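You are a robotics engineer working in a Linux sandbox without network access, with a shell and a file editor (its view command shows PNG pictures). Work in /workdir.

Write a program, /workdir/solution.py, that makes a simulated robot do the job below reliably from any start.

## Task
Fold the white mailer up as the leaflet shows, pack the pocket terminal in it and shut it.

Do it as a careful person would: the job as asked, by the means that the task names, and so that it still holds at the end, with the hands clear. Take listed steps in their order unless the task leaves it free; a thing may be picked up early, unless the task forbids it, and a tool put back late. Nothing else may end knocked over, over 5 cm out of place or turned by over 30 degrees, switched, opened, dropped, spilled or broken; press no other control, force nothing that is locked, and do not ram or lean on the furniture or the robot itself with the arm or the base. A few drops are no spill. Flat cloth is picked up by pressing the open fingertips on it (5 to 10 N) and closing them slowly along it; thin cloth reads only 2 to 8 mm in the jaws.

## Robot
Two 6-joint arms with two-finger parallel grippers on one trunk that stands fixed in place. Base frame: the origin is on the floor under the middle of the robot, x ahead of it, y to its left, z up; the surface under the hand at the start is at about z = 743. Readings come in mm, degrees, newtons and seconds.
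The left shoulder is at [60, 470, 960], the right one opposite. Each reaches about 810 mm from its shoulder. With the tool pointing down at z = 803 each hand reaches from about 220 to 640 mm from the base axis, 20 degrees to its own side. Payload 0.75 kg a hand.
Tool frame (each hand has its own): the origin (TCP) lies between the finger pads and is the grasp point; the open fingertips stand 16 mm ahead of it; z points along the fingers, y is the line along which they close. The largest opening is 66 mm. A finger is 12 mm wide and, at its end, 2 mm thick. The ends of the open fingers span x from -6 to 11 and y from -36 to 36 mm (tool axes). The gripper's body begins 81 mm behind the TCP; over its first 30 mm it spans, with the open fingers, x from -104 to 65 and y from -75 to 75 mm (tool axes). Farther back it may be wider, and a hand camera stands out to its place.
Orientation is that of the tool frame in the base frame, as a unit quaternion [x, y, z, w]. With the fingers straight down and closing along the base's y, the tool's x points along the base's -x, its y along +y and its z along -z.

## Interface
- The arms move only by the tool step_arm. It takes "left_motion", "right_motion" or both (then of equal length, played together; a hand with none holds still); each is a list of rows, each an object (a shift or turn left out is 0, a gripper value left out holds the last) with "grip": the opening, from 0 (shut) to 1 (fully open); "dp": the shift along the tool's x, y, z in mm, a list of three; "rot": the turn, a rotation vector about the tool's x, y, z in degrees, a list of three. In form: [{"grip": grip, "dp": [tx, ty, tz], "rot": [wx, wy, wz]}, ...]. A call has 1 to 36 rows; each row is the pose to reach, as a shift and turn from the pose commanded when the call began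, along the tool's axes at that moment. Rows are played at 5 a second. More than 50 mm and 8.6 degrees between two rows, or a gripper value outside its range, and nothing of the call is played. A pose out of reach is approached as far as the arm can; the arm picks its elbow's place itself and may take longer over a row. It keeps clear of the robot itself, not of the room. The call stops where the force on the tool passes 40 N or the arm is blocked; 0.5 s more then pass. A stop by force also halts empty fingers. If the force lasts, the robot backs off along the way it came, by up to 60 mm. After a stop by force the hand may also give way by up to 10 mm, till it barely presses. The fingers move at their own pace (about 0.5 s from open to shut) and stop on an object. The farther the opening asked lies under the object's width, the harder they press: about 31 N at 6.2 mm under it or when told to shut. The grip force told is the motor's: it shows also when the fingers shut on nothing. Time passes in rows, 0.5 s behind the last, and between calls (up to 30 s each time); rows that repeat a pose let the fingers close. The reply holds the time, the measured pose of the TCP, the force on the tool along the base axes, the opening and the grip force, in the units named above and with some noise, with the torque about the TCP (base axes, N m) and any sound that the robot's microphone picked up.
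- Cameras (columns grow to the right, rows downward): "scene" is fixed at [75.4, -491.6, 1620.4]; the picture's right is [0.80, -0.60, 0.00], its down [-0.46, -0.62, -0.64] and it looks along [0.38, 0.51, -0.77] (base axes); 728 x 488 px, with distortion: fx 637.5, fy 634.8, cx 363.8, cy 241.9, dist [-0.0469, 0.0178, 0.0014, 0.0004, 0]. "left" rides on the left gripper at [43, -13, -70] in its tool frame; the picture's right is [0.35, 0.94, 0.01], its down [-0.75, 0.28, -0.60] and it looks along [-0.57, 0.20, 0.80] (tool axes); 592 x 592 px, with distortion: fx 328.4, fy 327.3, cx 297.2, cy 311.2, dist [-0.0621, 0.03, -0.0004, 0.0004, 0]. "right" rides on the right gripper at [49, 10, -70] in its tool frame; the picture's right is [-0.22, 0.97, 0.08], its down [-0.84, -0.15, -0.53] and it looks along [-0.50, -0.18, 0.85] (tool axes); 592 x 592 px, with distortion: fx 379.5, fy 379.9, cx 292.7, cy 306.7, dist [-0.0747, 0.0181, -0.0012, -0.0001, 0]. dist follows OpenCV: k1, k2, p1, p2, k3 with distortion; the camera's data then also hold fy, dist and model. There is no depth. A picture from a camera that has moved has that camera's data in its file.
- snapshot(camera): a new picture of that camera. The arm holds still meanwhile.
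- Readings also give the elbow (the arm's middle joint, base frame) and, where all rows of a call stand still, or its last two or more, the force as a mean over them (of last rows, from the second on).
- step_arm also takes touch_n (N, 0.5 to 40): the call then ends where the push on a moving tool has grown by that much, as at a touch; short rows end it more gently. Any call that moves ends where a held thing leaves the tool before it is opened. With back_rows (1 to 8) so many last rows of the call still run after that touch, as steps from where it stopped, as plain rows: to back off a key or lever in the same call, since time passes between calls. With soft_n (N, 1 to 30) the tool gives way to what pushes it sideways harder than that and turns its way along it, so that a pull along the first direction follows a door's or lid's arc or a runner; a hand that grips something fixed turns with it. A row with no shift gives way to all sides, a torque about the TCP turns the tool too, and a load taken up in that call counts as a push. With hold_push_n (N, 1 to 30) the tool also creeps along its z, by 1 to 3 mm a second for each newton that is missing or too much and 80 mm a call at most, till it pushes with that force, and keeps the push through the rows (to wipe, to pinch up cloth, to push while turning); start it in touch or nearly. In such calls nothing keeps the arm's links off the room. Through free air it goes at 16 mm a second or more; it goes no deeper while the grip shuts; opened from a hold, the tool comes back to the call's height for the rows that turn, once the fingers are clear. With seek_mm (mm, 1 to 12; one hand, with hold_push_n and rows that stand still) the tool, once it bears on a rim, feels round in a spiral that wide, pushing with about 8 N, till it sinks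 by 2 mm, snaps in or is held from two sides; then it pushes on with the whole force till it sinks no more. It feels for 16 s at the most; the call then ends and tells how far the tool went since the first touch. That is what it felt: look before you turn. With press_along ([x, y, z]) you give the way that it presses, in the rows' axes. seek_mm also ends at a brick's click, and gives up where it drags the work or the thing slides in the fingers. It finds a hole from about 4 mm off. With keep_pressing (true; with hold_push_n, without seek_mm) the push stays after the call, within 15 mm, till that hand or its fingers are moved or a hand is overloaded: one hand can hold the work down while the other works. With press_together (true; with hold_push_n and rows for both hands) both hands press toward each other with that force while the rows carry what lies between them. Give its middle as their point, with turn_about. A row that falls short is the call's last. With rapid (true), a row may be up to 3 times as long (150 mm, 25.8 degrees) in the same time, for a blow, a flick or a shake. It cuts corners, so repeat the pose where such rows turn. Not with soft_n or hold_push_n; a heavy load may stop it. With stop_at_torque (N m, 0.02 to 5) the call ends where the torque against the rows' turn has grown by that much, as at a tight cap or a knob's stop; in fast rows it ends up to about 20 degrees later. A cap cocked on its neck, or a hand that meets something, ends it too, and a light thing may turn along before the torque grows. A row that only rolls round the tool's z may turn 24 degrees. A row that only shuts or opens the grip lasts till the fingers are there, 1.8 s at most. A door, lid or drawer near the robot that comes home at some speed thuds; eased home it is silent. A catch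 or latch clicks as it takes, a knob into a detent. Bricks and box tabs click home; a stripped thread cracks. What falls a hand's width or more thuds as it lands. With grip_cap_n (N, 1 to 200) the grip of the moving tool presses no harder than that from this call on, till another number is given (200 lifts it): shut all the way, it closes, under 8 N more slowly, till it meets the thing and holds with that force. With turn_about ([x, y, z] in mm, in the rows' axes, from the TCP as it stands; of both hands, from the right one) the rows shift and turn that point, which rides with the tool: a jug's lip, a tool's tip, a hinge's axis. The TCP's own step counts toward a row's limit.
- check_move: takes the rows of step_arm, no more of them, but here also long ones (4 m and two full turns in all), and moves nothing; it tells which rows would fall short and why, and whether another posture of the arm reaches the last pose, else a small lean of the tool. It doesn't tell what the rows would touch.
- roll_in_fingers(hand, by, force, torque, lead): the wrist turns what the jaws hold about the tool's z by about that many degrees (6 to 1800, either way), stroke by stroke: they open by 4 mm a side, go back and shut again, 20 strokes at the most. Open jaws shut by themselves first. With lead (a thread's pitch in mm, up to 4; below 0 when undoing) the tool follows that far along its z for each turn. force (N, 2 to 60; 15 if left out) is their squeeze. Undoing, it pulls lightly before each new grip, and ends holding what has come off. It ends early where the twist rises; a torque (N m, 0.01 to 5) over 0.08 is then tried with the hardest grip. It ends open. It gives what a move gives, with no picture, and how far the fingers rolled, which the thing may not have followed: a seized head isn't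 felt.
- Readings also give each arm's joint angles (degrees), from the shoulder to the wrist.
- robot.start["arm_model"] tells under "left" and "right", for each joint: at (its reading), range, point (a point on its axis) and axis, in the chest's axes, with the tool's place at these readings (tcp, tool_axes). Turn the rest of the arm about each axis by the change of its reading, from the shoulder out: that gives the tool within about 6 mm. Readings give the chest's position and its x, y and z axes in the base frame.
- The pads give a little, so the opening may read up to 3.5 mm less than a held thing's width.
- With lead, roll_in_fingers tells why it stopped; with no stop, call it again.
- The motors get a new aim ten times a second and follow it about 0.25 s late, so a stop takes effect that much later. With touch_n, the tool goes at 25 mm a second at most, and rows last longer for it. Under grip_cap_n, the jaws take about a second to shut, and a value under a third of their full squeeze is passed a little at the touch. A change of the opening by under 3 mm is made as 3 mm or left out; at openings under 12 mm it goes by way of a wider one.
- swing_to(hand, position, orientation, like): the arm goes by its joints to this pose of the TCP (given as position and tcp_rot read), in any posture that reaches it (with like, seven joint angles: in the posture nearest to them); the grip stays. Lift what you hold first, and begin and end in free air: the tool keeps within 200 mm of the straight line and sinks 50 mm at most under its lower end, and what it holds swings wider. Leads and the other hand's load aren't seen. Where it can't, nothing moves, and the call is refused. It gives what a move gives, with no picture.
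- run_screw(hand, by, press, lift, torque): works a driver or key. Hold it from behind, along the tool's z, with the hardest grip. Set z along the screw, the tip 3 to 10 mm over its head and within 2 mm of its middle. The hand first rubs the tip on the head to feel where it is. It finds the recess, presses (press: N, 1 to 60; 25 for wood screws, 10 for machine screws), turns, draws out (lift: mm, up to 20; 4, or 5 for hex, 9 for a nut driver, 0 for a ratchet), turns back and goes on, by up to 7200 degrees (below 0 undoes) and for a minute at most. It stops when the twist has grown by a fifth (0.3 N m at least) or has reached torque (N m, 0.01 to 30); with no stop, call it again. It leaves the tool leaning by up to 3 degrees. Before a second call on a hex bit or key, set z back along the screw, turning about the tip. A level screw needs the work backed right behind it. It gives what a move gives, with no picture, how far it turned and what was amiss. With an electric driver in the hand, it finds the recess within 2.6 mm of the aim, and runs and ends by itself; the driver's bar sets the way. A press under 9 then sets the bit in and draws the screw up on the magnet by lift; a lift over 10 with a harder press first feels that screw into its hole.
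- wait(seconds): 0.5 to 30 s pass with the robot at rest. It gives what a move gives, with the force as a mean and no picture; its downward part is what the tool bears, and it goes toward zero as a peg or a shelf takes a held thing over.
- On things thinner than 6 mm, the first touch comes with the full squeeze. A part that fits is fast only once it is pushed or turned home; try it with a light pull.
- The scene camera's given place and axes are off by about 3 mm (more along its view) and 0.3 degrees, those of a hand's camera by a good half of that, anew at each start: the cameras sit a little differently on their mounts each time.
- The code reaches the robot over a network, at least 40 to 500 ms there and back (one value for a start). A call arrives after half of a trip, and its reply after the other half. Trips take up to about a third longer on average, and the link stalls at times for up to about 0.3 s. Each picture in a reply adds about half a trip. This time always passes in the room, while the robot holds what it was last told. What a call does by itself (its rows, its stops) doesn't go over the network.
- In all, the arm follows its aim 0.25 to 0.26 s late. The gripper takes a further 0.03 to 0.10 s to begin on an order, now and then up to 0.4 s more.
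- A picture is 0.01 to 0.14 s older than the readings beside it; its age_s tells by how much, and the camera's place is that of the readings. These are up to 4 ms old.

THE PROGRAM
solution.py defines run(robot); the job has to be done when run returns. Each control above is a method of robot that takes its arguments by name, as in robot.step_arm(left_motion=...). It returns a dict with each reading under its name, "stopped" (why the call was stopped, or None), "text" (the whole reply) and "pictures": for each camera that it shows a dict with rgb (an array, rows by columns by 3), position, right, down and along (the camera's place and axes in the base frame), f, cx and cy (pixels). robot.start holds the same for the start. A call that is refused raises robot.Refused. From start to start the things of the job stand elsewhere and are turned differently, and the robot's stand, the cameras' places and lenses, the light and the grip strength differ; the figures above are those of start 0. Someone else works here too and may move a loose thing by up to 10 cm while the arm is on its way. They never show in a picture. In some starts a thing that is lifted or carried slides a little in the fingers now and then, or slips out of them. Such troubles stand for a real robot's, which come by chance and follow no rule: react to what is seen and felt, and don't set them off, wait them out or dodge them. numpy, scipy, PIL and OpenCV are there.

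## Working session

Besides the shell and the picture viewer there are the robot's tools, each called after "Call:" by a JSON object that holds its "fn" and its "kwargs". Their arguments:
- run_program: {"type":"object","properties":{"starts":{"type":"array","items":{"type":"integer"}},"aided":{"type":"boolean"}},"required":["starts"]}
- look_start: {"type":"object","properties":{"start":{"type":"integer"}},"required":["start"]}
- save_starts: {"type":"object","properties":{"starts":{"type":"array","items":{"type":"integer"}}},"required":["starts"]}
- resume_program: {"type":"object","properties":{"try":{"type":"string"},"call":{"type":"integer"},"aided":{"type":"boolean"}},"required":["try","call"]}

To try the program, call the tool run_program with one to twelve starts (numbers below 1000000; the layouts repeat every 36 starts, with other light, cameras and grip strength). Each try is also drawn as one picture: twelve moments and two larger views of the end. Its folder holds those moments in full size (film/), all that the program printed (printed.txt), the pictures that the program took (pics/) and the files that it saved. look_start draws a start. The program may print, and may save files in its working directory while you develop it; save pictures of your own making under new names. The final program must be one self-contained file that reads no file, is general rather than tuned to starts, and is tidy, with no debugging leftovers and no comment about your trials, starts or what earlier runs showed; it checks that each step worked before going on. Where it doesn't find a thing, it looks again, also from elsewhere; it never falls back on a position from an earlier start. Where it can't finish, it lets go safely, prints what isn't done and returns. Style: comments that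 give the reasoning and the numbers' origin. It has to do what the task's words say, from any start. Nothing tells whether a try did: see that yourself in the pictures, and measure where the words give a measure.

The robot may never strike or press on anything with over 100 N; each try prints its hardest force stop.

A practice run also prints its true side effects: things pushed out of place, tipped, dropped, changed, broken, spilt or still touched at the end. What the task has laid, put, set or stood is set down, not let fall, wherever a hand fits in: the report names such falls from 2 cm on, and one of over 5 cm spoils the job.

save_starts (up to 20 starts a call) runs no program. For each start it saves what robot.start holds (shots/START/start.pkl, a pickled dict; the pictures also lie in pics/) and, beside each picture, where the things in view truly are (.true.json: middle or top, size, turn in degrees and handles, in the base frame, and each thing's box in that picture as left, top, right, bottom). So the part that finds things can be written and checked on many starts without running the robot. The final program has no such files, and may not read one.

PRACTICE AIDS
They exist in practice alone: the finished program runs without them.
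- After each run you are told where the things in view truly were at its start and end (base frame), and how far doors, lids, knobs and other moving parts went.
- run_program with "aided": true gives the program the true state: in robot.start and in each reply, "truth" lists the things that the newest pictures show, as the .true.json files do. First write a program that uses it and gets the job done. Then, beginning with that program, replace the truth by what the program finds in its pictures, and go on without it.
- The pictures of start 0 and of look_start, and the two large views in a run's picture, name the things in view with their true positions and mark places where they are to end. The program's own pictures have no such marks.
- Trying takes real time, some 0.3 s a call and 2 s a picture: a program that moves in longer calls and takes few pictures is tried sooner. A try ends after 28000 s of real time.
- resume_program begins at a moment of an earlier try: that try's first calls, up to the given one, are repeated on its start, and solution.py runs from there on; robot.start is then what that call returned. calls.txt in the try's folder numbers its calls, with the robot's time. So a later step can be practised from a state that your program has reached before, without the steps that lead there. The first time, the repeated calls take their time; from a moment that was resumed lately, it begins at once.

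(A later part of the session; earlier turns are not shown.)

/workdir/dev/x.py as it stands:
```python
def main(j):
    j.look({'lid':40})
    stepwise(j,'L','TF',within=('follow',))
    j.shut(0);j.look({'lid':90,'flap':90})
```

```bash
cd /workdir && cat src/f_job.py; cat dev/tail.py dev/b.py dev/ed.py
```

```text
# ----------------------------------------------------------------------------------- the job

NOMINAL_TABLE = 740.  # only a first guess; the height is measured on the blank
# Leans and camera sides like those of the work, so that the calibration holds where it is needed.
SURVEY_POSTURES = ((lean(45, -20), TO_FRONT), (lean(40, -10), UP), (lean(20), OUT))
WORK_POSTURES = ((lean(8), TO_FRONT), (lean(50, 35), UP), (lean(15), IN), *SURVEY_POSTURES)
# The hand may lean along the terminal freely, but across it only till a finger nears the table.
GRASP_STYLES = sorted(product((0, 180), (0, 15, 30, 42), (0, -12, 12)),
                      key=lambda style: style[1] + 3 * abs(style[2]))
GRASP_HEIGHT = 14.  # half the terminal's height
LIFT = 30.  # clears the small parts on the table
LID_UPRIGHT = 5.  # the lid's angle while its flap is folded


class Unfinished(Exception):
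    """A step has failed in all its attempts."""


class Job:
    def __init__(self, robot):
        self.rig = Rig(robot)
        self.mailer = Mailer((0, 0, WORK_YAW), NOMINAL_TABLE)  # not seen yet
        self.hands = {side: Hand(side, self) for side in SIDES}
        self.room = self.work_place = self.terminal = None
        self.sightings = []

    def headroom(self, points):
        """Roughly how near points come to the table, the platform, the mailer or other things."""
        height = points[:, 2] - self.mailer.table
        card = apply(self.mailer.frame, folded(self.mailer.panel_frames(), FACE, FACE_PANEL))
        gaps = [height, np.maximum(points[:, 0] - PLATFORM_FRONT, points[:, 2] - PLATFORM_TOP),
                KDTree(card).query(points)[0]]
        if self.room:  # the only tall thing nearby is the leaflet, and it leans back by 35 degrees
            gaps.append(self.room.clearance(points) + .7 * height)
        return np.min(gaps)

    def attempt(self, goal, step, attempts=4):
        """Repeat step(attempt) till it reports success; after a setback the hands let go first."""
        for attempt in range(attempts):
            try:
                if step(attempt):
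                    return
            except Setback as setback:
                print(f'{goal}: {setback}')
                self.withdraw()
        raise Unfinished(goal)

    def withdraw(self):
        for hand in self.hands.values():
            hand.withdraw()

    # ---- looking

    def overviews(self):
        """Views that together cover the table within reach."""
        for hand in self.hands.values():
            self.rig.park(hand.arm)
        yield self.rig.picture(self.rig.stand)
        for side, y in product((RIGHT, LEFT), (100, 330)):
            yield self.hands[side].view((440, -side * y), UP, TO_FRONT, 280)

    def calibrate_on_blank(self, postures):
        """Look at the flat blank in several postures, and fit the arms, the blank and the table."""
        mailer, views, sightings = self.mailer, [], []
        for side in (RIGHT, LEFT):
            self.rig.park(self.hands[-side].arm)
            views += [self.hands[side].view(apply(mailer.frame, FACE.mean(0)), *posture)
                      for posture in postures]
        self.rig.park(self.hands[LEFT].arm)
        views.append(self.rig.picture(self.rig.stand))
        for view in views:
            _, place = spot_blank(view, mailer.table, mailer.place[2] + np.arange(-12, 13, 4))
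            camera = inverse(planar(*place, mailer.table)) @ view.camera()
            sightings.append(sight_blank(view, camera, rest=len(self.sightings)))
        sightings = list(filter(None, sightings))
        if len(sightings) < len(views) / 2:
            raise Setback('the blank does not show clearly')
        mailer.place, mailer.table = calibrate([*self.rig.arms.values(), self.rig.stand],
                                               self.sightings + sightings, mailer.table)
        self.sightings += sightings
        return views

    def survey(self, _):
        """Find the blank, the terminal and the bare table, and choose where to fold."""
        mailer, views = self.mailer, list(self.overviews())
        score, mailer.place = max((spot_blank(view, mailer.table) for view in views), key=itemgetter(0))
        if score < .4:
            raise Setback('the blank is not in sight')
        more_views = self.calibrate_on_blank(SURVEY_POSTURES)
        self.find_terminal(views[1:] + more_views)
        self.room = Room(views + more_views, mailer, self.terminal)
        self.work_place = self.room.work_place()
        return True

    def find_terminal(self, views):
        for view in views:
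            score, place = spot_terminal(view, self.mailer.table)
            if score > .62:  # other things reach 0.5 at most
                self.terminal = place
                return
        raise Setback('the terminal is not in sight')

    def look(self, expected=None):
        """Measure the mailer's place and folds; `expected` names the folds that may have changed."""
        for _ in range(2):
            before = self.mailer.place.copy()
            middle = apply(self.mailer.frame, (0, 15, 0))
            views = [hand.view(middle) for hand in self.hands.values()]
            found = track(self.mailer, views + [self.rig.picture(self.rig.stand)], expected or {})
            if found and np.linalg.norm((self.mailer.place - before)[:2]) < 40:
                return views
            if not found:
                track(self.mailer, list(self.overviews()), expected or {})
        raise Setback('the mailer does not show clearly')

    # ---- making room

    def choose_grasp(self, routes):
        """The hand and the most upright grasp that can carry the terminal along one of the routes."""
        for style, side in product(GRASP_STYLES, (RIGHT, LEFT)):
            hand = self.hands[side]
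            pick = [hand.at_terminal(self.terminal, style, GRASP_HEIGHT, OPEN, back=back)
                    for back in (130, 0)]
            if hand.arm.posture(pick, margin=6) is not None:
                for route in routes(side):
                    aims = pick + [hand.at_terminal(place, style, z, 0) for place, z in route]
                    if hand.arm.posture(aims, margin=6) is not None:
                        return hand, style, route, aims
        raise Setback('the terminal is out of reach')

    def carry_terminal(self, routes):
        """Pick the terminal up and set it down; routes(side) yields lists of places and heights."""
        self.find_terminal(self.overviews())
        hand, style, route, aims = self.choose_grasp(routes)
        self.rig.park(self.hands[-hand.side].arm)

        def at(place, z, opening, rows=1, back=0.):
            return hand.at_terminal(place, style, z, opening, rows, back)

        def holding():
            return abs(hand.arm.width - TERMINAL[1]) < 5

        def check_grip():
            if not holding():
                raise Setback('the terminal is not in the jaws')

        def set_down(place, z):
            hand.move(at(place, z - 2, 0, 4), at(place, z, 63, 3), at(place, z + 25, 63, 4))

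        # The jaws clear the terminal by 4 mm a side, so look again from right above it.
        hand.swing(*aims)
        for _ in range(2):
            hand.move(at(self.terminal, GRASP_HEIGHT, OPEN, 2, 95))
            self.find_terminal([self.rig.picture(hand.arm)])
        hand.move(*[at(self.terminal, GRASP_HEIGHT, OPEN, 3, back) for back in (60, 25, 0)],
                  at(self.terminal, GRASP_HEIGHT, 0, 4))
        check_grip()
        *way, (place, height) = [(self.terminal, GRASP_HEIGHT + LIFT), *route]
        try:
            hand.move(*[at(*stop, 0, 3) for stop in way])
            check_grip()
            hand.move(at(place, height + 15, 0, 3))
        except Setback:
            if holding():
                hand.move(moved(hand.arm.aim, z=30), at(*way[0], 0))
                set_down(self.terminal, GRASP_HEIGHT)
            raise
        set_down(place, height)
        hand.move(*[at(stop, max(z, 95), OPEN) for stop, z in way[:1:-1]], moved(at(*way[1], OPEN), z=100))
        self.terminal = place

    def park_terminal(self, _):
        places = self.room.parking_places(self.terminal, self.mailer, self.work_place)

        def routes(side):
            own = [place for place in places if place[1] * side < 0]
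            return ([(place + (0, 0, turn), GRASP_HEIGHT + lift) for lift in (LIFT, 0)]
                    for place, turn in product(own[:30], (0, 180)))

        if places:
            self.carry_terminal(routes)
            self.find_terminal(self.overviews())
            self.look()
        return not self.room.parking_places(self.terminal, self.mailer, self.work_place)

    def push_blank(self, failed, _):
        """Make one push; `failed` lists the pushes that went wrong since the blank last moved."""
        if failed:
            self.look()
        before = self.mailer.place
        if off_line(before) > 12:
            shoulders = np.array([arm.shoulder for arm in self.rig.arms.values()])
            side, push, places = plan_push(self.room, before, self.terminal, shoulders, failed)
            failed.append(push)
            self.rig.park(self.hands[-side].arm)
            self.hands[side].push(push, places)
            self.mailer.place = places[-1]
            self.look()
            if abs(self.mailer.place - before).max() > 5:
                failed.clear()
        return off_line(self.mailer.place) <= 12

    # ---- folding

    def fold(self, goal, moves, angles, clicks=0):
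        """Make moves(attempt) till a look shows them done; `angles` maps panels to (usual, least)."""
        def step(attempt):
            if attempt:
                self.look(usual)
            if not (attempt and reached()):
                self.fetch_mailer()
                moves(attempt)
                self.look(usual)
            return reached()

        def reached():
            return self.rig.clicks >= clicks and all(
                (self.mailer.fold[name] - least) * np.sign(angle) >= 0
                for name, (angle, least) in angles.items())

        clicks += self.rig.clicks
        usual = {name: angle for name, (angle, _) in angles.items()}
        self.attempt(goal, step)

    def grip(self, side):
        """The hand that holds the mailer by its front wall, at the work place."""
        hand = self.hands[side]
        hand.grip_front_wall()
        hand.carry_mailer(self.work_place)
        return hand

    def fetch_mailer(self):
        """Bring the mailer back if it has strayed, provided that its front wall can be gripped."""
        stray, fold = self.mailer.place - self.work_place, self.mailer.fold
        free = fold['wall', FRONT] > 35 and max(fold['wing', side] for side in SIDES) < 30
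        if free and np.any(abs(stray) > (14, 14, 4.5)):
            self.grip(LEFT if stray[1] > 0 else RIGHT).release_front_wall()
            self.look()

    def raise_wall(self, end, _):
        side = -end if self.mailer.fold['ear', -end, end] < 42 else end  # a steeper ear won't lift
        worker, holder = self.hands[side], self.hands[-side]
        holder.hold_floor()
        if self.mailer.fold['ear', side, end] < 15:
            worker.lift_ear(end)
        worker.raise_wall(end, holder, self.work_place)

    def straighten_front_ear(self, side, attempt):
        """An ear that points inwards would prop the front wall up on the side flap."""
        holder = self.grip(-side)
        self.hands[side].straighten_front_ear(-25 - 8 * attempt)
        holder.release_front_wall()

    def crease_front_wall(self, attempt):
        self.hands[RIGHT].hold_behind_front_wall()
        self.hands[LEFT].crease_front_wall(152 + 4 * attempt)
        self.hands[RIGHT].lift_off()

    def crease_back_wall(self, attempt):
        self.hands[RIGHT].hold_side_flap(28)  # the lid sweeps over the whole floor
        self.hands[LEFT].crease_back_wall(146 + 4 * attempt)
        self.hands[RIGHT].lift_off()

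    def fold_back_ear(self, side, attempt):
        self.hands[-side].hold_side_flap(22)
        self.hands[side].fold_back_ear(158 + 4 * attempt)
        self.hands[-side].lift_off()

    def fold_front_ear(self, side, attempt):
        holder = self.grip(-side)  # else the push tips the wall inwards, and the ear digs in
        self.hands[side].fold_front_ear(158 + 4 * attempt)
        holder.release_front_wall()

    def raise_side(self, side, _):
        holder = self.grip(-side)
        self.hands[side].raise_side(holder)
        holder.release_front_wall()

    def lock_first_side(self, _):
        """Both long walls have to stand at 83 to 90 degrees, or they or their ears are in the way.

        The front wall stays so when it is let go gently; the back wall is held by the lid.
        """
        if self.mailer.fold['wall', FRONT] < 83:
            self.grip(LEFT).release_front_wall()
            self.look()
        holder = self.hands[LEFT]
        holder.hold_back_wall()
        self.lock_side(RIGHT, partial(holder.ease_back, -3))
        holder.release_lid(0)

    def lock_second_side(self, _):
        holder = self.grip(RIGHT)
        self.lock_side(LEFT, lambda: None)
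        holder.release_front_wall()

    def lock_side(self, side, readjust):
        """Rock the rolled wall till both its tabs have clicked; readjust() changes the hold."""
        hand, both = self.hands[side], self.rig.clicks + 2
        hand.roll_side()
        for _ in range(4):
            hand.rock_side()
            if self.rig.clicks >= both:
                break
            readjust()
        hand.release_side()

    def open_lid(self, attempt):
        holder = self.grip(RIGHT)
        self.hands[LEFT].bend_lid_back(-65 - 5 * attempt)
        holder.release_front_wall()

    def pack(self, attempt):
        def routes(side):  # in from the side and in front of the lid, 25 mm above the walls
            stops = ((230 * side, -45, GRASP_HEIGHT + LIFT), (200 * side, -45, 90), (0, -45, 90),
                     (0, 0, 85), (0, 0, GRASP_HEIGHT + CARD))
            return ([(place_of(self.mailer.frame @ planar(x, y, turn)), z) for x, y, z in stops]
                    for turn in (0, 180) if (self.terminal - self.mailer.place)[1] * side < 0)

        def packed():
            self.find_terminal(chain(self.look(), self.overviews()))
            corners = placed(self.terminal, grid((-1, 1), (-1, 1)).reshape(-1, 3) * TERMINAL / 2)
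            return outside(NAMES.index('floor'), apply(inverse(self.mailer.frame), corners)).max() < 3

        if attempt and packed():
            return True
        self.carry_terminal(routes)
        return packed()

    def fold_flap(self, attempt):
        self.hands[LEFT].pinch_lid(LID_UPRIGHT)
        # A flap folded further would no longer press on the front wall, which keeps the lid shut.
        self.hands[RIGHT].fold_flap(LID_UPRIGHT, 115 + 5 * attempt)
        self.hands[LEFT].release_lid(LID_UPRIGHT)

    def fold_wing(self, side, _):
        self.hands[-side].grip_flap()
        self.hands[side].fold_wing()
        self.hands[-side].release_flap()

    def shut(self, _):
        self.hands[LEFT].back_up()
        self.hands[RIGHT].tuck_in()
        self.hands[LEFT].leave_back()

    def do(self):
        self.attempt('finding the mailer and the terminal', self.survey)
        self.attempt('putting the terminal aside', self.park_terminal)
        self.attempt('bringing the blank between the hands', partial(self.push_blank, []), 14)
        self.attempt('measuring the blank', lambda _: self.calibrate_on_blank(WORK_POSTURES))
        for end in (BACK, FRONT):
            self.fold('raising the long walls', partial(self.raise_wall, end),
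                      {('wall', end): (55, 35), **{('ear', side, end): (1, -45) for side in SIDES}})
        lifted = max(SIDES, key=lambda side: self.mailer.fold['ear', side, FRONT])
        self.fold('straightening the lifted ear', partial(self.straighten_front_ear, lifted),
                  {('ear', lifted, FRONT): (-6, 4), ('wall', FRONT): (60, 35)})
        self.fold('standing the front wall upright', self.crease_front_wall, {('wall', FRONT): (87, 84)})
        self.fold('standing the back wall upright', self.crease_back_wall, {('wall', BACK): (81, 75)})
        for (end, fold_ear), side in product(((BACK, self.fold_back_ear), (FRONT, self.fold_front_ear)),
                                             SIDES):
            self.fold('folding the ears in', partial(fold_ear, side), {('ear', side, end): (88, 80)})
        for side in SIDES:
            self.fold('raising the side walls', partial(self.raise_side, side),
                      {('outer', side): (44, 33)})
        for side, lock_side in ((RIGHT, self.lock_first_side), (LEFT, self.lock_second_side)):
            self.fold('locking the side walls', lock_side,
                      {('outer', side): (90, 83), ('top', side): (90, 0), ('inner', side): (90, 0)},
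                      clicks=2)
            self.mailer.lock(side)
        self.fold('making way for the terminal', self.open_lid, {'lid': (-28, -21)})
        self.attempt('packing the terminal', self.pack)
        self.fold('folding the tuck flap', self.fold_flap, {'flap': (58, 42)})
        for side in SIDES:
            self.fold('folding the wings in', partial(self.fold_wing, side), {('wing', side): (90, 83)})
        self.fold('lowering the lid', lambda _: self.hands[LEFT].crease_lid(), {'lid': (40, 28)})
        self.fold('shutting the lid', self.shut, {'lid': (90, 85), 'flap': (90, 70)})


def run(robot):
    job = Job(robot)
    try:
        job.do()
        print('Done: the terminal is in the folded mailer, and its lid is shut.')
    except Unfinished as goal:
        job.withdraw()
        print(f'Not done: {goal}, and all that comes after it.')

# ================================================================= dev tail
import pickle, io, time, traceback
np.set_printoptions(precision=1, suppress=True, linewidth=200)
class _P(pickle.Pickler):
    def persistent_id(s,o):
        if isinstance(o,type) and globals().get(o.__name__) is o and o.__module__==Job.__module__: return o.__name__
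        if isinstance(o,View): return 'None'
        if o is _ROBOT[0] and o is not None: return 'ROBOT'
class _U(pickle.Unpickler):
    def persistent_load(s,k): return None if k=='None' else _ROBOT[0] if k=='ROBOT' else globals()[k]
_ROBOT=[None];LOG=[];J=[None];TRUTH={}
def _dumps(o): f=io.BytesIO();_P(f).dump(o);return f.getvalue()
def _loads(b): return _U(io.BytesIO(b)).load()
_call=Rig.call
def _logged(self,control,**a):
    r=_call(self,control,**a);k=dict(r)
    k['pictures']={c:{**p,'rgb':cv2.imencode('.jpg',np.asarray(p['rgb']),[cv2.IMWRITE_JPEG_QUALITY,96,cv2.IMWRITE_JPEG_SAMPLING_FACTOR,cv2.IMWRITE_JPEG_SAMPLING_FACTOR_444])[1]} for c,p in r.get('pictures',{}).items()}
    if k['pictures']:
        for t in r.get('truth',[]): TRUTH[t['name'].replace('white mailer ','')]=dict(t,n=len(LOG))
    LOG.append(dict(control=control,r=k,state=_dumps(J[0]),where=[f.name for f in traceback.extract_stack()[-9:-1]]))
    extra=[l for l in r['text'].split('\n') if not l.startswith(('time_s','left_','right_','chest','taken','stops so far','stopped in','left joints','right joints'))]
    if extra: print('  !!',len(LOG),extra)
    return r
Rig.call=_logged
def tname(n):
    S={-1:'left',1:'right'};E={-1:'front',1:'back'}
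    if n=='lid': return 'lid'
    if n=='flap': return 'tuck flap'
    return {'wall':lambda:E[n[1]]+' wall','outer':lambda:S[n[1]]+' outer wall','top':lambda:S[n[1]]+' wall top','inner':lambda:S[n[1]]+' inner wall','wing':lambda:S[n[1]]+' lid wing','ear':lambda:S[n[1]]+' '+E[n[2]]+' ear'}[n[0]]()
def abbr(n): return ''.join(w[0] for w in tname(n).split()).upper()
def folds(f): return ' '.join(f'{abbr(n)}={a:.0f}' for n,a in f.items() if abs(a)>1.5)
def true_folds(T=TRUTH): return {n:T[tname(n)]['now'] for n in NAMES[1:] if tname(n) in T}
def true_place(T=TRUTH):
    m=T['white mailer'];return vec(*m['centre'][:2],m['yaw'])
OFFSET=[None]
_track=globals().get('track')
def track(m,views,expected):
    "real tracker, compared with the truth; the truth takes over where AID is set"
    ok=_track(m,views,expected) if _track else True
    j=J[0];n0=[i for i,l in enumerate(LOG) if l['r']['pictures']][-len(views)]
    T={k:v for k,v in TRUTH.items() if v['n']>=n0};tf=true_folds(T)
    p=fine_place(T)+getattr(j,'offset',0) if 'white mailer' in T else m.place
    bad={n:a for n,a in tf.items() if abs(a-m.fold[n])>6}
    print(len(LOG),'T',np.round(m.place).astype(int),'q%.0f'%(100*agreement(m,views,m.place,m.fold)[1][0]),*([m.place-p] if abs(m.place-p).max()>2 else []),' '.join(f'{abbr(n)}={a:.0f}'+(f'({tf[n]:.0f})' if n in bad else '') for n,a in m.fold.items() if abs(a-LAST.get(n,0))>4.5 or n in bad),'LOST'*(not ok),'TILT'*(T.get('white mailer',{}).get('tilt',0)>3))
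    LAST.update({n:a for n,a in m.fold.items() if abs(a-LAST.get(n,0))>4.5})
    if AID: m.place=p;m.fold.update({**({} if _track else expected),**tf});return True
    return ok
_look=Job.look
def look(j,e=None): j.expected=e or {};return _look(j,e)
Job.look=look
LAST={};AID=False
def fine_place(T):
    p=true_place(T);Y=[p[2]]
    for n,d in(('left outer wall',-90),('back wall',0)):
        if n in T: a=T[n]['axis'];Y.append(wrap(atan2(a[1],a[0])+d))
    return vec(*p[:2],np.mean(Y))
_cal=Job.calibrate_on_blank
def _calib(j,postures):
    v=_cal(j,postures)
    if 'white mailer' in TRUTH: j.offset=(j.mailer.place-fine_place(TRUTH))*[1,1,0];print(len(LOG),'cal',j.mailer.place,j.offset[:2],'%.1f'%(j.mailer.table-TRUTH['white mailer']['foot_top_z'][0]),len(j.sightings))
    return v
Job.calibrate_on_blank=_calib
def sh(j,s,tag=''):
    a=j.rig.arms[s];B=inverse(j.mailer.frame)
    print(len(LOG),tag,a.name[0],'aim',(B@a.aim.pose)[:3,3],'err',(B@a.tip())[:3,3]-(B@a.aim.pose)[:3,3],'F',np.round(B[:3,:3]@a.force),'w',a.width)
def tr(j,*cams,tag=''):
    n0=len(LOG)
    for c in cams or ('scene',): j.rig.call('snapshot',camera={-1:'left',1:'right'}.get(c,c))
    p=true_place();m=TRUTH['white mailer']
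    print(len(LOG),' t',tag,apply(inverse(j.mailer.frame),m['centre']+getattr(j,'offset',0)),'%.0f'%wrap(p[2]-j.mailer.place[2]),'tilt',m['tilt'],' '.join(f'{abbr(n)}={a:.0f}'+'?'*(TRUTH[tname(n)]['n']<n0) for n,a in true_folds().items() if abs(a)>1.5))
_print=print
def print(*a):
    import re
    _print(re.sub(r'stopped in row (\d+).*limit at (\d+) N.*',r'row \1 \2N',' '.join(map(str,a))))
def run(robot):
    _ROBOT[0]=robot;t0=time.process_time()
    J[0]=j=_loads(STATE) if 'STATE' in globals() else Job(robot)
    for t in robot.start.get('truth',[]): TRUTH[t['name'].replace('white mailer ','')]=dict(t,n=-1)
    try: main(j)
    except Unfinished as e: print(len(LOG),'UNFINISHED',e)
    except Exception: print(traceback.format_exc()[-700:])
    finally: pickle.dump(LOG,open('log.pkl','wb'));print('cpu %.0f'%(time.process_time()-t0))
def steps(j,first=0,last=99):
    "run the numbered top-level steps of Job.do"
    att=Job.attempt;k=[-1]
    def attempt(self,goal,step,*a):
        k[0]+=1;self.stage=k[0]
        if first<=k[0]<=last:
            Job.attempt=att
            try: att(self,goal,step,*a)
            finally: Job.attempt=attempt
    Job.attempt=attempt;j.do();Job.attempt=att
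def now(j,*names,cams=('scene','left','right')):
    n0=len(LOG)
    for c in cams: j.rig.call('snapshot',camera=c)
    return ' '.join(f'{abbr(n)}={a:.0f}'+'?'*(TRUTH[tname(n)]['n']<n0) for n,a in true_folds().items() if abbr(n) in names)+' '+str(np.round(true_place()+j.offset-j.mailer.place).astype(int))
def spy(j,*names,at=('wait',),within=None):
    "print true angles after the given controls"
    c=Rig.call
    def call(self,control,**a):
        r=c(self,control,**a)
        if control in at and (not within or set(within)&set(LOG[-1]['where'])):
            B=inverse(j.mailer.frame)
            print(len(LOG),'  ',now(j,*names),*[x for a in self.arms.values() for x in(a.name[0],np.round((B@a.tip())[:3,3]-(B@a.aim.pose)[:3,3]).astype(int),np.round(B[:3,:3]@a.force).astype(int),'w%.0f'%a.width)])
        return r
    Rig.call=call
def stepwise(j,*names,within,cams=('scene','left','right')):
    "play every aim in a call of its own and print true angles"
    m=Rig.move
    def move(self,arm,aims):
        if not set(within)&{f.name for f in traceback.extract_stack()}: return m(self,arm,aims)
        for a in aims:
            m(self,arm,[a._replace(rows=max(1,a.rows))]);B=inverse(j.mailer.frame)
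            print(len(LOG),arm.name[0],np.round((B@a.pose)[:3,3]).astype(int),np.round((B@arm.tip())[:3,3]-(B@a.pose)[:3,3]).astype(int),'F',np.round(B[:3,:3]@arm.force).astype(int),'w%.0f'%arm.width,now(j,*names,cams=cams))
    Rig.move=move
# b.py exp [try-prefix log-number]: build solution.py = src + dev tail + experiment;  b.py final: src only
import sys,glob,pickle
s=''.join(open(f).read() for f in sorted(glob.glob('/workdir/src/*.py')))
if sys.argv[1]!='final': s+=open('/workdir/dev/tail.py').read()+''.join(open(f'/workdir/dev/{e}.py').read() for e in sys.argv[1].split('+'))
if len(sys.argv)>2:
    d=sorted(glob.glob(f'/workdir/runs/{sys.argv[2]}*'))[0];log=pickle.load(open(d+'/log.pkl','rb'));k=int(sys.argv[3]) or len(log)
    last=int(open(d+'/calls.txt').read().strip().split('\n')[-1].split()[0])
    s+=f'\nSTATE={log[k-1]["state"]!r}\n';print(d,'call',k+last-len(log))
open('/workdir/solution.py','w').write(s);compile(s,'s','exec')
def sub(p,*pairs):
    import glob
    p=p if '/' in p else glob.glob(f'/workdir/src/{p}*')[0];s=open(p).read()
    for a,b in pairs:
        if isinstance(a,tuple):
            assert s.count(a[0])==1,(a,s.count(a[0]));i=s.index(a[0]);k=s.index(a[1],i+1) if a[1] else len(s);s=s[:i]+b+s[k:]
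        else:
            assert s.count(a)==1,(a,s.count(a));s=s.replace(a,b)
    open(p,'w').write(s)
```

```bash
cd /workdir/dev && echo 'def main(j): steps(j)' > x.py && python b.py x
```

```text
(no output)
```

Call:
{"fn": "run_program", "kwargs": {"starts": [7,8,9,10], "aided": true}}

```text
start 7: the program ran to its end; ended at 873 s after 371 calls; force stops 0; side effects: none; picture: runs/071_start7/film.png
truly, at the start (base frame, mm): white mailer middle [307.0, 104.0, 738.0], turned -66.0 degrees; pocket terminal middle [545.0, -146.0, 750.0], turned 122.0 degrees; white mailer inside top [311.0, 105.0, 739.0], turned -66.0 degrees; white mailer back wall middle [382.0, 137.0, 738.0], turned to -0.0 degrees (shut 90.0, open 0.0); white mailer right front ear middle [281.0, -37.0, 738.0], turned to -0.0 degrees (shut 90.0, open 0.0); white mailer left outer wall middle [258.0, 215.0, 738.0], turned to 0.0 degrees (shut 90.0, open 0.0); white mailer left back ear middle [333.0, 244.0, 738.0], turned to 0.0 degrees (shut 90.0, open 0.0); white mailer left wall top middle [246.0, 241.0, 738.0], turned to 0.0 degrees (shut 90.0, open 0.0); white mailer front wall middle [232.0, 71.0, 738.0], turned to 0.0 degrees (shut 90.0, open 0.0); white mailer right inner wall middle [379.0, -59.0, 738.0], turned to 0.0 degrees (shut 90.0, open 0.0); white mailer right wall top middle [368.0, -34.0, 738.0], turned to 0.0 degrees (shut 90.0, open 0.0); white mailer left front ear middle [186.0, 179.0, 738.0], turned to -0.0 degrees (shut 90.0, open 0.0); white mailer right outer wall middle [356.0, -8.0, 738.0], turned to 0.0 degrees (shut 90.0, open 0.0); white mailer left inner wall middle [235.0, 267.0, 738.0], turned to 0.0 degrees (shut 90.0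, open 0.0); white mailer lid middle [456.0, 169.0, 738.0], turned to -0.0 degrees (shut 90.0, open 0.0); white mailer left lid wing middle [415.0, 268.0, 738.0], turned to 0.0 degrees (shut 90.0, open 0.0)
truly, at the end (base frame, mm): white mailer middle [441.0, -44.0, 785.0], turned -164.0 degrees; pocket terminal middle [569.0, -196.0, 750.0], turned 90.0 degrees; white mailer right inner wall middle [353.0, -123.0, 817.0], turned to 37.3 degrees (shut 90.0, open 0.0); white mailer right lid wing middle [377.0, -204.0, 764.0], turned to -1.3 degrees (shut 90.0, open 0.0); white mailer right wall top middle [328.0, -115.0, 807.0], turned to 55.1 degrees (shut 90.0, open 0.0); white mailer tuck flap middle [500.0, -243.0, 784.0], turned to -0.0 degrees (shut 90.0, open 0.0); round speaker middle [382.0, -452.0, 741.0], turned -60.0 degrees; white mailer right outer wall middle [338.0, -92.0, 796.0], turned to 50.4 degrees (shut 90.0, open 0.0); white mailer right back ear middle [364.0, -115.0, 767.0], turned to 88.4 degrees (shut 90.0, open 0.0); white mailer lid middle [479.0, -171.0, 764.0], turned to 0.0 degrees (shut 90.0, open 0.0); stripe reader middle [280.0, -528.0, 741.0], turned -138.0 degrees; white mailer front wall middle [439.0, -35.0, 848.0], turned to 85.2 degrees (shut 90.0, open 0.0); flat battery middle [492.0, -505.0, 742.0], turned -48.0 degrees; white mailer back wall middle [457.0, -96.0, 744.0], turned to 72.8 degrees (shut 90.0, open 0.0); aerial frame middle [277.0, -619.0, 742.0], turned -75.0 degrees; tested board middle [471.0, -601.0, 757.0], turned -91.0 degrees
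truly, parts that move: white mailer back wall turns from 90 (shut) to 0 (open) degrees: -0 at the start, -0 to 141 on the way, 72.8 at the end; white mailer right front ear turns from 90 (shut) to 0 (open) degrees: -0 at the start, -35.4 to 172 on the way, 89.2 at the end; white mailer left outer wall turns from 90 (shut) to 0 (open) degrees: 0 at the start, 0 to 41.4 on the way, 40.4 at the end; white mailer left back ear turns from 90 (shut) to 0 (open) degrees: 0 at the start, -3.9 to 163.8 on the way, 92.9 at the end; white mailer left wall top turns from 90 (shut) to 0 (open) degrees: 0 at the start, -0.5 to 8.2 on the way, 0.9 at the end; white mailer front wall turns from 90 (shut) to 0 (open) degrees: 0 at the start, 0 to 151.9 on the way, 85.2 at the end; white mailer right inner wall turns from 90 (shut) to 0 (open) degrees: 0 at the start, 0 to 69.2 on the way, 37.3 at the end; white mailer right wall top turns from 90 (shut) to 0 (open) degrees: 0 at the start, -0.5 to 99.9 on the way, 55.1 at the end
27 cal [313.4 101.5 -66.1] [ 6.4 -2.5] 2.5 7
45 T [313 101 -66] q88   
54 T [311  63 -86] q89   
82 cal [313.   63.9 -86. ] [ 7.  -1.1] 0.7 20
100 T [360  53 -88] q82 BW=48 LBE=12  
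117 T [363  52 -88] q81 FW=53 RFE=13  
128 T [377  51 -89] q82 RFE=-1  
136 T [377  53 -88] q83 L=-6  
150 T [377  53 -88] q73 FW=107 LFE=0(-14) RFE=-2(-12)  
159 T [364  55 -88] q77 FW=85 LFE=-16 RFE=-15  
172 T [356  56 -86] q73 BW=81 LBE=4  
188 T [356  56 -86] q73 BW=73 LBE=95  
202 T [357  56 -86] q75 RBE=91  
215 T [359  55 -86] q79 LFE=96  
228 T [362  55 -86] q78 RFE=96  
243 T [364  54 -86] q79 LOW=42  
258 T [366  54 -85] q80 ROW=41  
locking the side walls: stopped in row 27 (right hand): the held thing left the tool; the commanded pose is now the measured one
280 T [366  54 -85] q3 [-82.4  99.3  78.2] BW=90(73) L=0 ROW=41(50) RWT=0(55) RIW=0(37) RFE=96(89) LOST TILT
291 T [366  54 -85] q1 [-82.4  99.3  78.2] BW=90(73) ROW=41(50) RWT=0(55) RIW=0(37) RFE=96(89) LOST TILT
296 T [366  54 -85] q4 [-82.4  99.3  78.2] BW=90(73) ROW=41(50) RWT=0(55) RIW=0(37) RFE=96(89) LOST TILT
307 T [366  54 -85] q1 [-82.4  99.3  78.2] BW=90(73) ROW=41(50) RWT=0(55) RIW=0(37) RFE=96(89) LOST TILT
locking the side walls: the mailer does not show clearly
312 T [366  54 -85] q4 [-82.4  99.3  78.2] BW=90(73) ROW=41(50) RWT=0(55) RIW=0(37) RFE=96(89) LOST TILT
323 T [366  54 -85] q1 [-82.4  99.3  78.2] BW=90(73) ROW=41(50) RWT=0(55) RIW=0(37) RFE=96(89) LOST TILT
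328 T [366  54 -85] q4 [-82.4  99.3  78.2] BW=90(73) ROW=41(50) RWT=0(55) RIW=0(37) RFE=96(89) LOST TILT
339 T [366  54 -85] q1 [-82.4  99.3  78.2] BW=90(73) ROW=41(50) RWT=0(55) RIW=0(37) RFE=96(89) LOST TILT
locking the side walls: the mailer does not show clearly
344 T [366  54 -85] q4 [-82.4  99.3  78.2] BW=90(73) ROW=41(50) RWT=0(55) RIW=0(37) RFE=96(89) LOST TILT
355 T [366  54 -85] q1 [-82.4  99.3  78.2] BW=90(73) ROW=41(50) RWT=0(55) RIW=0(37) RFE=96(89) LOST TILT
360 T [366  54 -85] q4 [-82.4  99.3  78.2] BW=90(73) ROW=41(50) RWT=0(55) RIW=0(37) RFE=96(89) LOST TILT
371 T [366  54 -85] q1 [-82.4  99.3  78.2] BW=90(73) ROW=41(50) RWT=0(55) RIW=0(37) RFE=96(89) LOST TILT
locking the side walls: the mailer does not show clearly
371 UNFINISHED locking the side walls
cpu 267

start 8: the program ran to its end; ended at 975 s after 398 calls; force stops 0; side effects: none; picture: runs/071_start8/film.png
truly, at the start (base frame, mm): white mailer middle [371.0, 144.0, 731.0], turned -84.0 degrees; pocket terminal middle [486.0, -106.0, 744.0], turned -89.0 degrees; white mailer inside top [375.0, 144.0, 732.0], turned -84.0 degrees; white mailer left back ear middle [438.0, 270.0, 731.0], turned to 0.0 degrees (shut 90.0, open 0.0); white mailer left inner wall middle [352.0, 321.0, 731.0], turned to 0.0 degrees (shut 90.0, open 0.0); white mailer left wall top middle [355.0, 293.0, 731.0], turned to 0.0 degrees (shut 90.0, open 0.0); white mailer left lid wing middle [524.0, 268.0, 731.0], turned to 0.0 degrees (shut 90.0, open 0.0); white mailer left outer wall middle [358.0, 265.0, 731.0], turned to 0.0 degrees (shut 90.0, open 0.0); white mailer back wall middle [453.0, 153.0, 731.0], turned to -0.0 degrees (shut 90.0, open 0.0); white mailer left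 front ear middle [278.0, 252.0, 731.0], turned to -0.0 degrees (shut 90.0, open 0.0); white mailer lid middle [533.0, 162.0, 731.0], turned to -0.0 degrees (shut 90.0, open 0.0); white mailer tuck flap middle [611.0, 171.0, 731.0], turned to -0.0 degrees (shut 90.0, open 0.0); white mailer right front ear middle [304.0, 18.0, 731.0], turned to -0.0 degrees (shut 90.0, open 0.0); white mailer front wall middle [290.0, 135.0, 731.0], turned to 0.0 degrees (shut 90.0, open 0.0); white mailer right inner wall middle [391.0, -33.0, 731.0], turned to 0.0 degrees (shut 90.0, open 0.0); white mailer right wall top middle [388.0, -5.0, 731.0], turned to 0.0 degrees (shut 90.0, open 0.0)
truly, at the end (base frame, mm): white mailer right wall top middle [350.0, -40.0, 784.0], turned to 78.8 degrees (shut 90.0, open 0.0); white mailer left wall top middle [339.0, 147.0, 783.0], turned to 88.0 degrees (shut 90.0, open 0.0); white mailer right lid wing middle [348.0, -35.0, 762.0], turned to 88.0 degrees (shut 90.0, open 0.0); white mailer right outer wall middle [350.0, -42.0, 757.0], turned to 89.6 degrees (shut 90.0, open 0.0); white mailer right inner wall middle [350.0, -38.0, 758.0], turned to 101.2 degrees (shut 90.0, open 0.0); white mailer left lid wing middle [338.0, 141.0, 762.0], turned to 88.0 degrees (shut 90.0, open 0.0); white mailer left outer wall middle [339.0, 149.0, 757.0], turned to 89.5 degrees (shut 90.0, open 0.0); white mailer left inner wall middle [339.0, 145.0, 758.0], turned to 92.1 degrees (shut 90.0, open 0.0); white mailer lid middle [344.0, 53.0, 781.0], turned to 90.9 degrees (shut 90.0, open 0.0); white mailer back wall middle [400.0, 57.0, 757.0], turned to 91.3 degrees (shut 90.0, open 0.0); white mailer front wall middle [288.0, 50.0, 757.0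], turned to 89.2 degrees (shut 90.0, open 0.0); white mailer tuck flap middle [290.0, 50.0, 756.0], turned to 88.6 degrees (shut 90.0, open 0.0); stripe reader middle [397.0, -399.0, 735.0], turned -38.0 degrees; round speaker middle [491.0, -382.0, 735.0], turned -96.0 degrees; flat battery middle [585.0, -398.0, 735.0], turned -57.0 degrees; mailer leaflet middle [777.0, 223.0, 863.0], turned -94.0 degrees
truly, parts that move: white mailer left back ear turns from 90 (shut) to 0 (open) degrees: 0 at the start, -7.7 to 164.6 on the way, 89.5 at the end; white mailer left inner wall turns from 90 (shut) to 0 (open) degrees: 0 at the start, 0 to 109.9 on the way, 92.1 at the end; white mailer left wall top turns from 90 (shut) to 0 (open) degrees: 0 at the start, -0.5 to 101.7 on the way, 88 at the end; white mailer left lid wing turns from 90 (shut) to 0 (open) degrees: 0 at the start, -23.2 to 88.1 on the way, 88 at the end; white mailer left outer wall turns from 90 (shut) to 0 (open) degrees: 0 at the start, 0 to 90.5 on the way, 89.5 at the end; white mailer back wall turns from 90 (shut) to 0 (open) degrees: -0 at the start, -0 to 143.7 on the way, 91.3 at the end; white mailer left front ear turns from 90 (shut) to 0 (open) degrees: -0 at the start, -57.1 to 168.9 on the way, 89.5 at the end; white mailer lid turns from 90 (shut) to 0 (open) degrees: -0 at the start, -25.9 to 90.9 on the way, 90.9 at the end
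27 cal [377.2 148.4 -83.5] [6.2 4.4] 2.1 7
47 T [377 148 -84] q90   
56 T [387  60 -85] q88   
84 cal [388.5  60.2 -84.7] [7.5 4.2] 0.6 20
102 T [363  50 -88] q82 BW=48 LBE=8  
119 T [363  48 -87] q78 FW=55 RFE=15  
130 T [375  46 -89] q80 L=-6 RFE=-2  
144 T [375  46 -89] q78 FW=87 LFE=-27 RFE=-29  
157 T [372  47 -88] q70 BW=81 L=1 LLW=0(-23) LBE=2  
173 T [372  47 -88] q71 BW=73 LLW=0(-23) LBE=96  
187 T [372  47 -88] q73 LLW=0(-23) RBE=92  
201 T [363  54 -88] q73 LLW=0(-23) LFE=95  
214 T [364  54 -88] q74 LLW=0(-23) RFE=99  
229 T [364  51 -88] q72 LOW=42 LLW=0(-23)  
244 T [366  53 -88] q74 LLW=0(-23) ROW=42  
  !! 255 ['heard: click, click']
263 T [357  53 -88] q75 BW=87 LLW=0(-17) ROW=88 RWT=56(79) RIW=88(101) RFE=96(90)  
  !! 270 ['heard: click, click']
277 T [358  53 -88] q74 LOW=88 LWT=64(88) LIW=90 LLW=0(-17) LFE=96(90) RWT=90(79) RIW=90(101) RFE=90  
288 T [357  55 -88] q69 L=-27 LWT=90 LLW=0(-17) LFE=90 LBE=90 RWT=90(79) RIW=90(101)  
packing the terminal: stopped in row 9 (right hand): the held thing left the tool; the commanded pose is now the measured one
310 T [357  55 -88] q68 LLW=0(-17) RWT=90(79) RIW=90(101)  
334 T [356  54 -88] q69 LLW=0(-17) RWT=90(79) RIW=90(101)  
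346 T [358  58 -88] q75 L=-3 TF=50 LLW=0(-17) RWT=90(79) RIW=90(101)  
357 T [355  56 -88] q83 LLW=89 RWT=90(79) RIW=90(101)  
368 T [352  59 -88] q81 L=-9 RWT=90(79) RIW=90(101) RLW=88  
375 T [350  58 -88] q86 L=43 RWT=90(79) RIW=90(101)  
398 T [351  57 -87] q83 L=92 TF=84 RWT=90(79) RIW=90(101)  
cpu 74

start 9: the program ran to its end; ended at 916 s after 377 calls; force stops 0; side effects: none; picture: runs/071_start9/film.png
truly, at the start (base frame, mm): white mailer middle [321.0, 180.0, 742.0], turned -66.0 degrees; pocket terminal middle [347.0, -83.0, 754.0], turned -133.0 degrees; white mailer inside top [325.0, 181.0, 743.0], turned -66.0 degrees; white mailer right front ear middle [295.0, 40.0, 742.0], turned to -0.0 degrees (shut 90.0, open 0.0); white mailer right wall top middle [382.0, 42.0, 742.0], turned to 0.0 degrees (shut 90.0, open 0.0); white mailer right outer wall middle [370.0, 68.0, 742.0], turned to 0.0 degrees (shut 90.0, open 0.0); white mailer right inner wall middle [393.0, 17.0, 742.0], turned to 0.0 degrees (shut 90.0, open 0.0); white mailer front wall middle [247.0, 147.0, 742.0], turned to 0.0 degrees (shut 90.0, open 0.0); white mailer right back ear middle [442.0, 104.0, 742.0], turned to 0.0 degrees (shut 90.0, open 0.0); white mailer left back ear middle [348.0, 320.0, 742.0], turned to 0.0 degrees (shut 90.0, open 0.0); white mailer left lid wing middle [430.0, 344.0, 742.0], turned to 0.0 degrees (shut 90.0, open 0.0); white mailer back wall middle [397.0, 213.0, 742.0], turned to -0.0 degrees (shut 90.0, open 0.0); white mailer left outer wall middle [272.0, 292.0, 742.0], turned to 0.0 degrees (shut 90.0, open 0.0); white mailer lid middle [471.0, 245.0, 742.0], turned to -0.0 degrees (shut 90.0, open 0.0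); white mailer left wall top middle [261.0, 318.0, 742.0], turned to 0.0 degrees (shut 90.0, open 0.0); white mailer left inner wall middle [250.0, 343.0, 742.0], turned to 0.0 degrees (shut 90.0, open 0.0)
truly, at the end (base frame, mm): white mailer right wall top middle [357.0, -35.0, 794.0], turned to 87.8 degrees (shut 90.0, open 0.0); white mailer left wall top middle [353.0, 152.0, 794.0], turned to 87.1 degrees (shut 90.0, open 0.0); white mailer right lid wing middle [356.0, -30.0, 772.0], turned to 87.8 degrees (shut 90.0, open 0.0); white mailer right outer wall middle [357.0, -37.0, 768.0], turned to 89.5 degrees (shut 90.0, open 0.0); white mailer left lid wing middle [352.0, 147.0, 772.0], turned to 87.8 degrees (shut 90.0, open 0.0); white mailer left outer wall middle [353.0, 155.0, 768.0], turned to 89.5 degrees (shut 90.0, open 0.0); white mailer right inner wall middle [357.0, -33.0, 768.0], turned to 92.4 degrees (shut 90.0, open 0.0); white mailer left inner wall middle [353.0, 150.0, 768.0], turned to 93.0 degrees (shut 90.0, open 0.0); white mailer lid middle [355.0, 59.0, 791.0], turned to 91.3 degrees (shut 90.0, open 0.0); white mailer back wall middle [411.0, 60.0, 768.0], turned to 90.9 degrees (shut 90.0, open 0.0); white mailer tuck flap middle [301.0, 57.0, 766.0], turned to 88.2 degrees (shut 90.0, open 0.0); white mailer front wall middle [299.0, 57.0, 767.0], turned to 89.3 degrees (shut 90.0, open 0.0); stripe reader middle [396.0, -360.0, 746.0], turned -37.0 degrees; flat battery middle [522.0, -328.0, 746.0], turned -60.0 degrees; round speaker middle [442.0, -391.0, 745.0], turned -66.0 degrees; mailer leaflet middle [731.0, 283.0, 873.0], turned -75.0 degrees
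truly, parts that move: white mailer right front ear turns from 90 (shut) to 0 (open) degrees: -0 at the start, -42.2 to 172 on the way, 89.5 at the end; white mailer right wall top turns from 90 (shut) to 0 (open) degrees: 0 at the start, -0.5 to 100.5 on the way, 87.8 at the end; white mailer right outer wall turns from 90 (shut) to 0 (open) degrees: 0 at the start, 0 to 90.5 on the way, 89.5 at the end; white mailer right inner wall turns from 90 (shut) to 0 (open) degrees: 0 at the start, 0 to 118.6 on the way, 92.4 at the end; white mailer front wall turns from 90 (shut) to 0 (open) degrees: 0 at the start, 0 to 153.4 on the way, 89.3 at the end; white mailer right back ear turns from 90 (shut) to 0 (open) degrees: 0 at the start, -4.5 to 160.8 on the way, 89.5 at the end; white mailer left back ear turns from 90 (shut) to 0 (open) degrees: 0 at the start, -4.2 to 164.8 on the way, 89.5 at the end; white mailer left lid wing turns from 90 (shut) to 0 (open) degrees: 0 at the start, -2 to 87.9 on the way, 87.8 at the end
27 cal [320.6 179.6 -66.1] [-0.4 -0.4] 2.2 6
47 T [321 180 -66] q88   
56 T [300 114 -91] q81   
65 T [313  67 -90] q77 LBE=5  
93 cal [311.7  68.5 -89.7] [-2.3  0.5] 1.5 19
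111 T [358  53 -88] q78 BW=45 LBE=13  
128 T [357  55 -88] q78 FW=54 RFE=15  
139 T [375  55 -87] q82 RFE=-2  
153 T [374  56 -87] q72 FW=108 LFE=1(-19) RFE=-2(-18)  
166 T [368  57 -85] q65 [2.1 1.1 0. ] FW=102 BW=80 LBE=10(4) RFE=-2(-18)  
182 T [367  56 -85] q69 BW=72 LFE=-1(-19) LBE=94 RFE=-16  
196 T [366  56 -84] q77 FW=86 LFE=-21 RBE=93  
210 T [360  57 -88] q81 LFE=91  
223 T [363  58 -88] q79 RFE=97  
238 T [364  58 -88] q79 LOW=42  
253 T [365  58 -88] q80 ROW=42  
  !! 262 ['heard: click, click']
270 T [364  58 -88] q80 BW=86 ROW=90 RWT=56(87) RIW=96 RFE=97(90)  
  !! 277 ['heard: click, click']
284 T [363  59 -88] q75 [ 3.1  1.1 -0. ] LOW=88 LWT=72(87) LIW=104(93) LBE=89 RWT=90 RIW=90 RFE=90  
295 T [361  59 -88] q78 L=-26 LWT=90 LIW=90  
313 T [360  59 -88] q79   
325 T [360  59 -88] q80 L=-3 TF=52  
336 T [358  58 -89] q84 LLW=88  
347 T [356  60 -88] q75 [3.3 0.7 0.4] RLW=90  
354 T [354  60 -88] q85 L=42  
377 T [353  60 -88] q84 L=92 TF=84  
cpu 70

start 10: the program ran to its end; ended at 779 s after 379 calls; force stops 0; side effects: none; picture: runs/071_start10/film.png
truly, at the start (base frame, mm): white mailer middle [351.0, 158.0, 748.0], turned -90.0 degrees; pocket terminal middle [478.0, -153.0, 760.0], turned 125.0 degrees; white mailer inside top [355.0, 158.0, 749.0], turned -90.0 degrees; white mailer right inner wall middle [350.0, -21.0, 748.0], turned to 0.0 degrees (shut 90.0, open 0.0); white mailer right wall top middle [350.0, 7.0, 748.0], turned to 0.0 degrees (shut 90.0, open 0.0); white mailer right outer wall middle [350.0, 36.0, 748.0], turned to 0.0 degrees (shut 90.0, open 0.0); white mailer left outer wall middle [351.0, 280.0, 748.0], turned to 0.0 degrees (shut 90.0, open 0.0); white mailer left wall top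 middle [351.0, 308.0, 748.0], turned to 0.0 degrees (shut 90.0, open 0.0); white mailer right front ear middle [270.0, 40.0, 748.0], turned to -0.0 degrees (shut 90.0, open 0.0); white mailer left front ear middle [271.0, 276.0, 748.0], turned to -0.0 degrees (shut 90.0, open 0.0); white mailer right back ear middle [431.0, 40.0, 748.0], turned to 0.0 degrees (shut 90.0, open 0.0); white mailer left back ear middle [432.0, 275.0, 748.0], turned to 0.0 degrees (shut 90.0, open 0.0); white mailer front wall middle [269.0, 158.0, 748.0], turned to 0.0 degrees (shut 90.0, open 0.0); white mailer left inner wall middle [351.0, 336.0, 748.0], turned to 0.0 degrees (shut 90.0, open 0.0); white mailer back wall middle [433.0, 157.0, 748.0], turned to -0.0 degrees (shut 90.0, open 0.0); white mailer left lid wing middle [516.0, 264.0, 748.0], turned to 0.0 degrees (shut 90.0, open 0.0)
truly, at the end (base frame, mm): white mailer middle [339.0, 58.0, 748.0], turned -87.0 degrees; pocket terminal middle [532.0, -226.0, 760.0], turned 0.0 degrees; white mailer inside top [343.0, 58.0, 749.0], turned -87.0 degrees; white mailer left lid wing middle [411.0, 169.0, 855.0], turned to -0.5 degrees (shut 90.0, open 0.0); white mailer right lid wing middle [422.0, -44.0, 854.0], turned to -1.3 degrees (shut 90.0, open 0.0); white mailer left inner wall middle [330.0, 217.0, 801.0], turned to 1.2 degrees (shut 90.0, open 0.0); white mailer right inner wall middle [344.0, -45.0, 800.0], turned to 72.3 degrees (shut 90.0, open 0.0); white mailer right wall top middle [346.0, -70.0, 791.0], turned to 41.7 degrees (shut 90.0, open 0.0); white mailer left wall top middle [332.0, 196.0, 782.0], turned to 1.2 degrees (shut 90.0, open 0.0); white mailer tuck flap middle [430.0, 63.0, 929.0],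 turned to 0.0 degrees (shut 90.0, open 0.0); white mailer right back ear middle [381.0, -33.0, 777.0], turned to 89.5 degrees (shut 90.0, open 0.0); white mailer left back ear middle [371.0, 152.0, 777.0], turned to 92.1 degrees (shut 90.0, open 0.0); white mailer right outer wall middle [345.0, -54.0, 768.0], turned to 51.5 degrees (shut 90.0, open 0.0); white mailer left outer wall middle [333.0, 174.0, 764.0], turned to 39.3 degrees (shut 90.0, open 0.0); white mailer right front ear middle [310.0, -38.0, 774.0], turned to 87.2 degrees (shut 90.0, open 0.0); white mailer lid middle [416.0, 62.0, 852.0], turned to 1.2 degrees (shut 90.0, open 0.0)
truly, parts that move: white mailer right inner wall turns from 90 (shut) to 0 (open) degrees: 0 at the start, 0 to 124.4 on the way, 72.3 at the end; white mailer right wall top turns from 90 (shut) to 0 (open) degrees: 0 at the start, -0.5 to 85.3 on the way, 41.7 at the end; white mailer right outer wall turns from 90 (shut) to 0 (open) degrees: 0 at the start, 0 to 90.5 on the way, 51.5 at the end; white mailer left outer wall turns from 90 (shut) to 0 (open) degrees: 0 at the start, -0.1 to 41.1 on the way, 39.3 at the end; white mailer left wall top turns from 90 (shut) to 0 (open) degrees: 0 at the start, -0.3 to 8.3 on the way, 1.2 at the end; white mailer right front ear turns from 90 (shut) to 0 (open) degrees: -0 at the start, -43.6 to 172 on the way, 87.2 at the end; white mailer left front ear turns from 90 (shut) to 0 (open) degrees: -0 at the start, -43.6 to 172 on the way, 95.8 at the end; white mailer right back ear turns from 90 (shut) to 0 (open) degrees: 0 at the start, -3.5 to 165.9 on the way, 89.5 at the end
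27 cal [350.9 155.7 -90.3] [-0.1 -2.3] 1.6 7
47 T [351 156 -90] q89   
56 T [350  69 -93] q87   
84 cal [350.7  69.7 -92.4] [ 0.7 -1.3] 0.9 20
102 T [358  53 -89] q83 BW=48 LBE=11  
119 T [358  54 -88] q79 FW=56 RFE=12  
130 T [372  51 -90] q78 L=-6 RFE=-2  
144 T [371  52 -90] q79 FW=85 LFE=-19 RFE=-20  
157 T [360  52 -87] q74 BW=81 L=-6(0) LBE=3  
171 T [360  52 -87] q77 BW=72 LBE=93  
185 T [360  53 -87] q81 RBE=94  
198 T [364  52 -87] q81 LFE=98  
211 T [366  52 -87] q81 RFE=96  
226 T [366  51 -87] q80 LOW=42  
241 T [368  51 -87] q80 ROW=43  
267 T [353  53 -87] q80 BW=77 L=2 ROW=49 RWT=49(43) RIW=64(71) RFE=94(87)  
272 T [353  53 -87] q82 RWT=49(43) RIW=64(71) RFE=94(87)  
299 T [342  54 -88] q79 RWT=50(42) RIW=64(72) RFE=94(87)  
304 T [343  55 -87] q82 RWT=49(42) RIW=64(72) RFE=94(87)  
313 T [356  53 -87] q79 ROW=40 RIW=71 RBE=93(86)  
339 T [346  54 -88] q81 ROW=51 RWT=32(41) RIW=80(73) RFE=94(87)  
344 T [345  54 -87] q83 RWT=28(41) RIW=85(73) RFE=94(87)  
353 T [352  55 -87] q81 ROW=41 RWT=31(42) RIW=85(74)  
379 T [339  57 -87] q81 ROW=51 RWT=29(42) RIW=84(72) RFE=94(87)  
379 UNFINISHED locking the side walls
cpu 66
```

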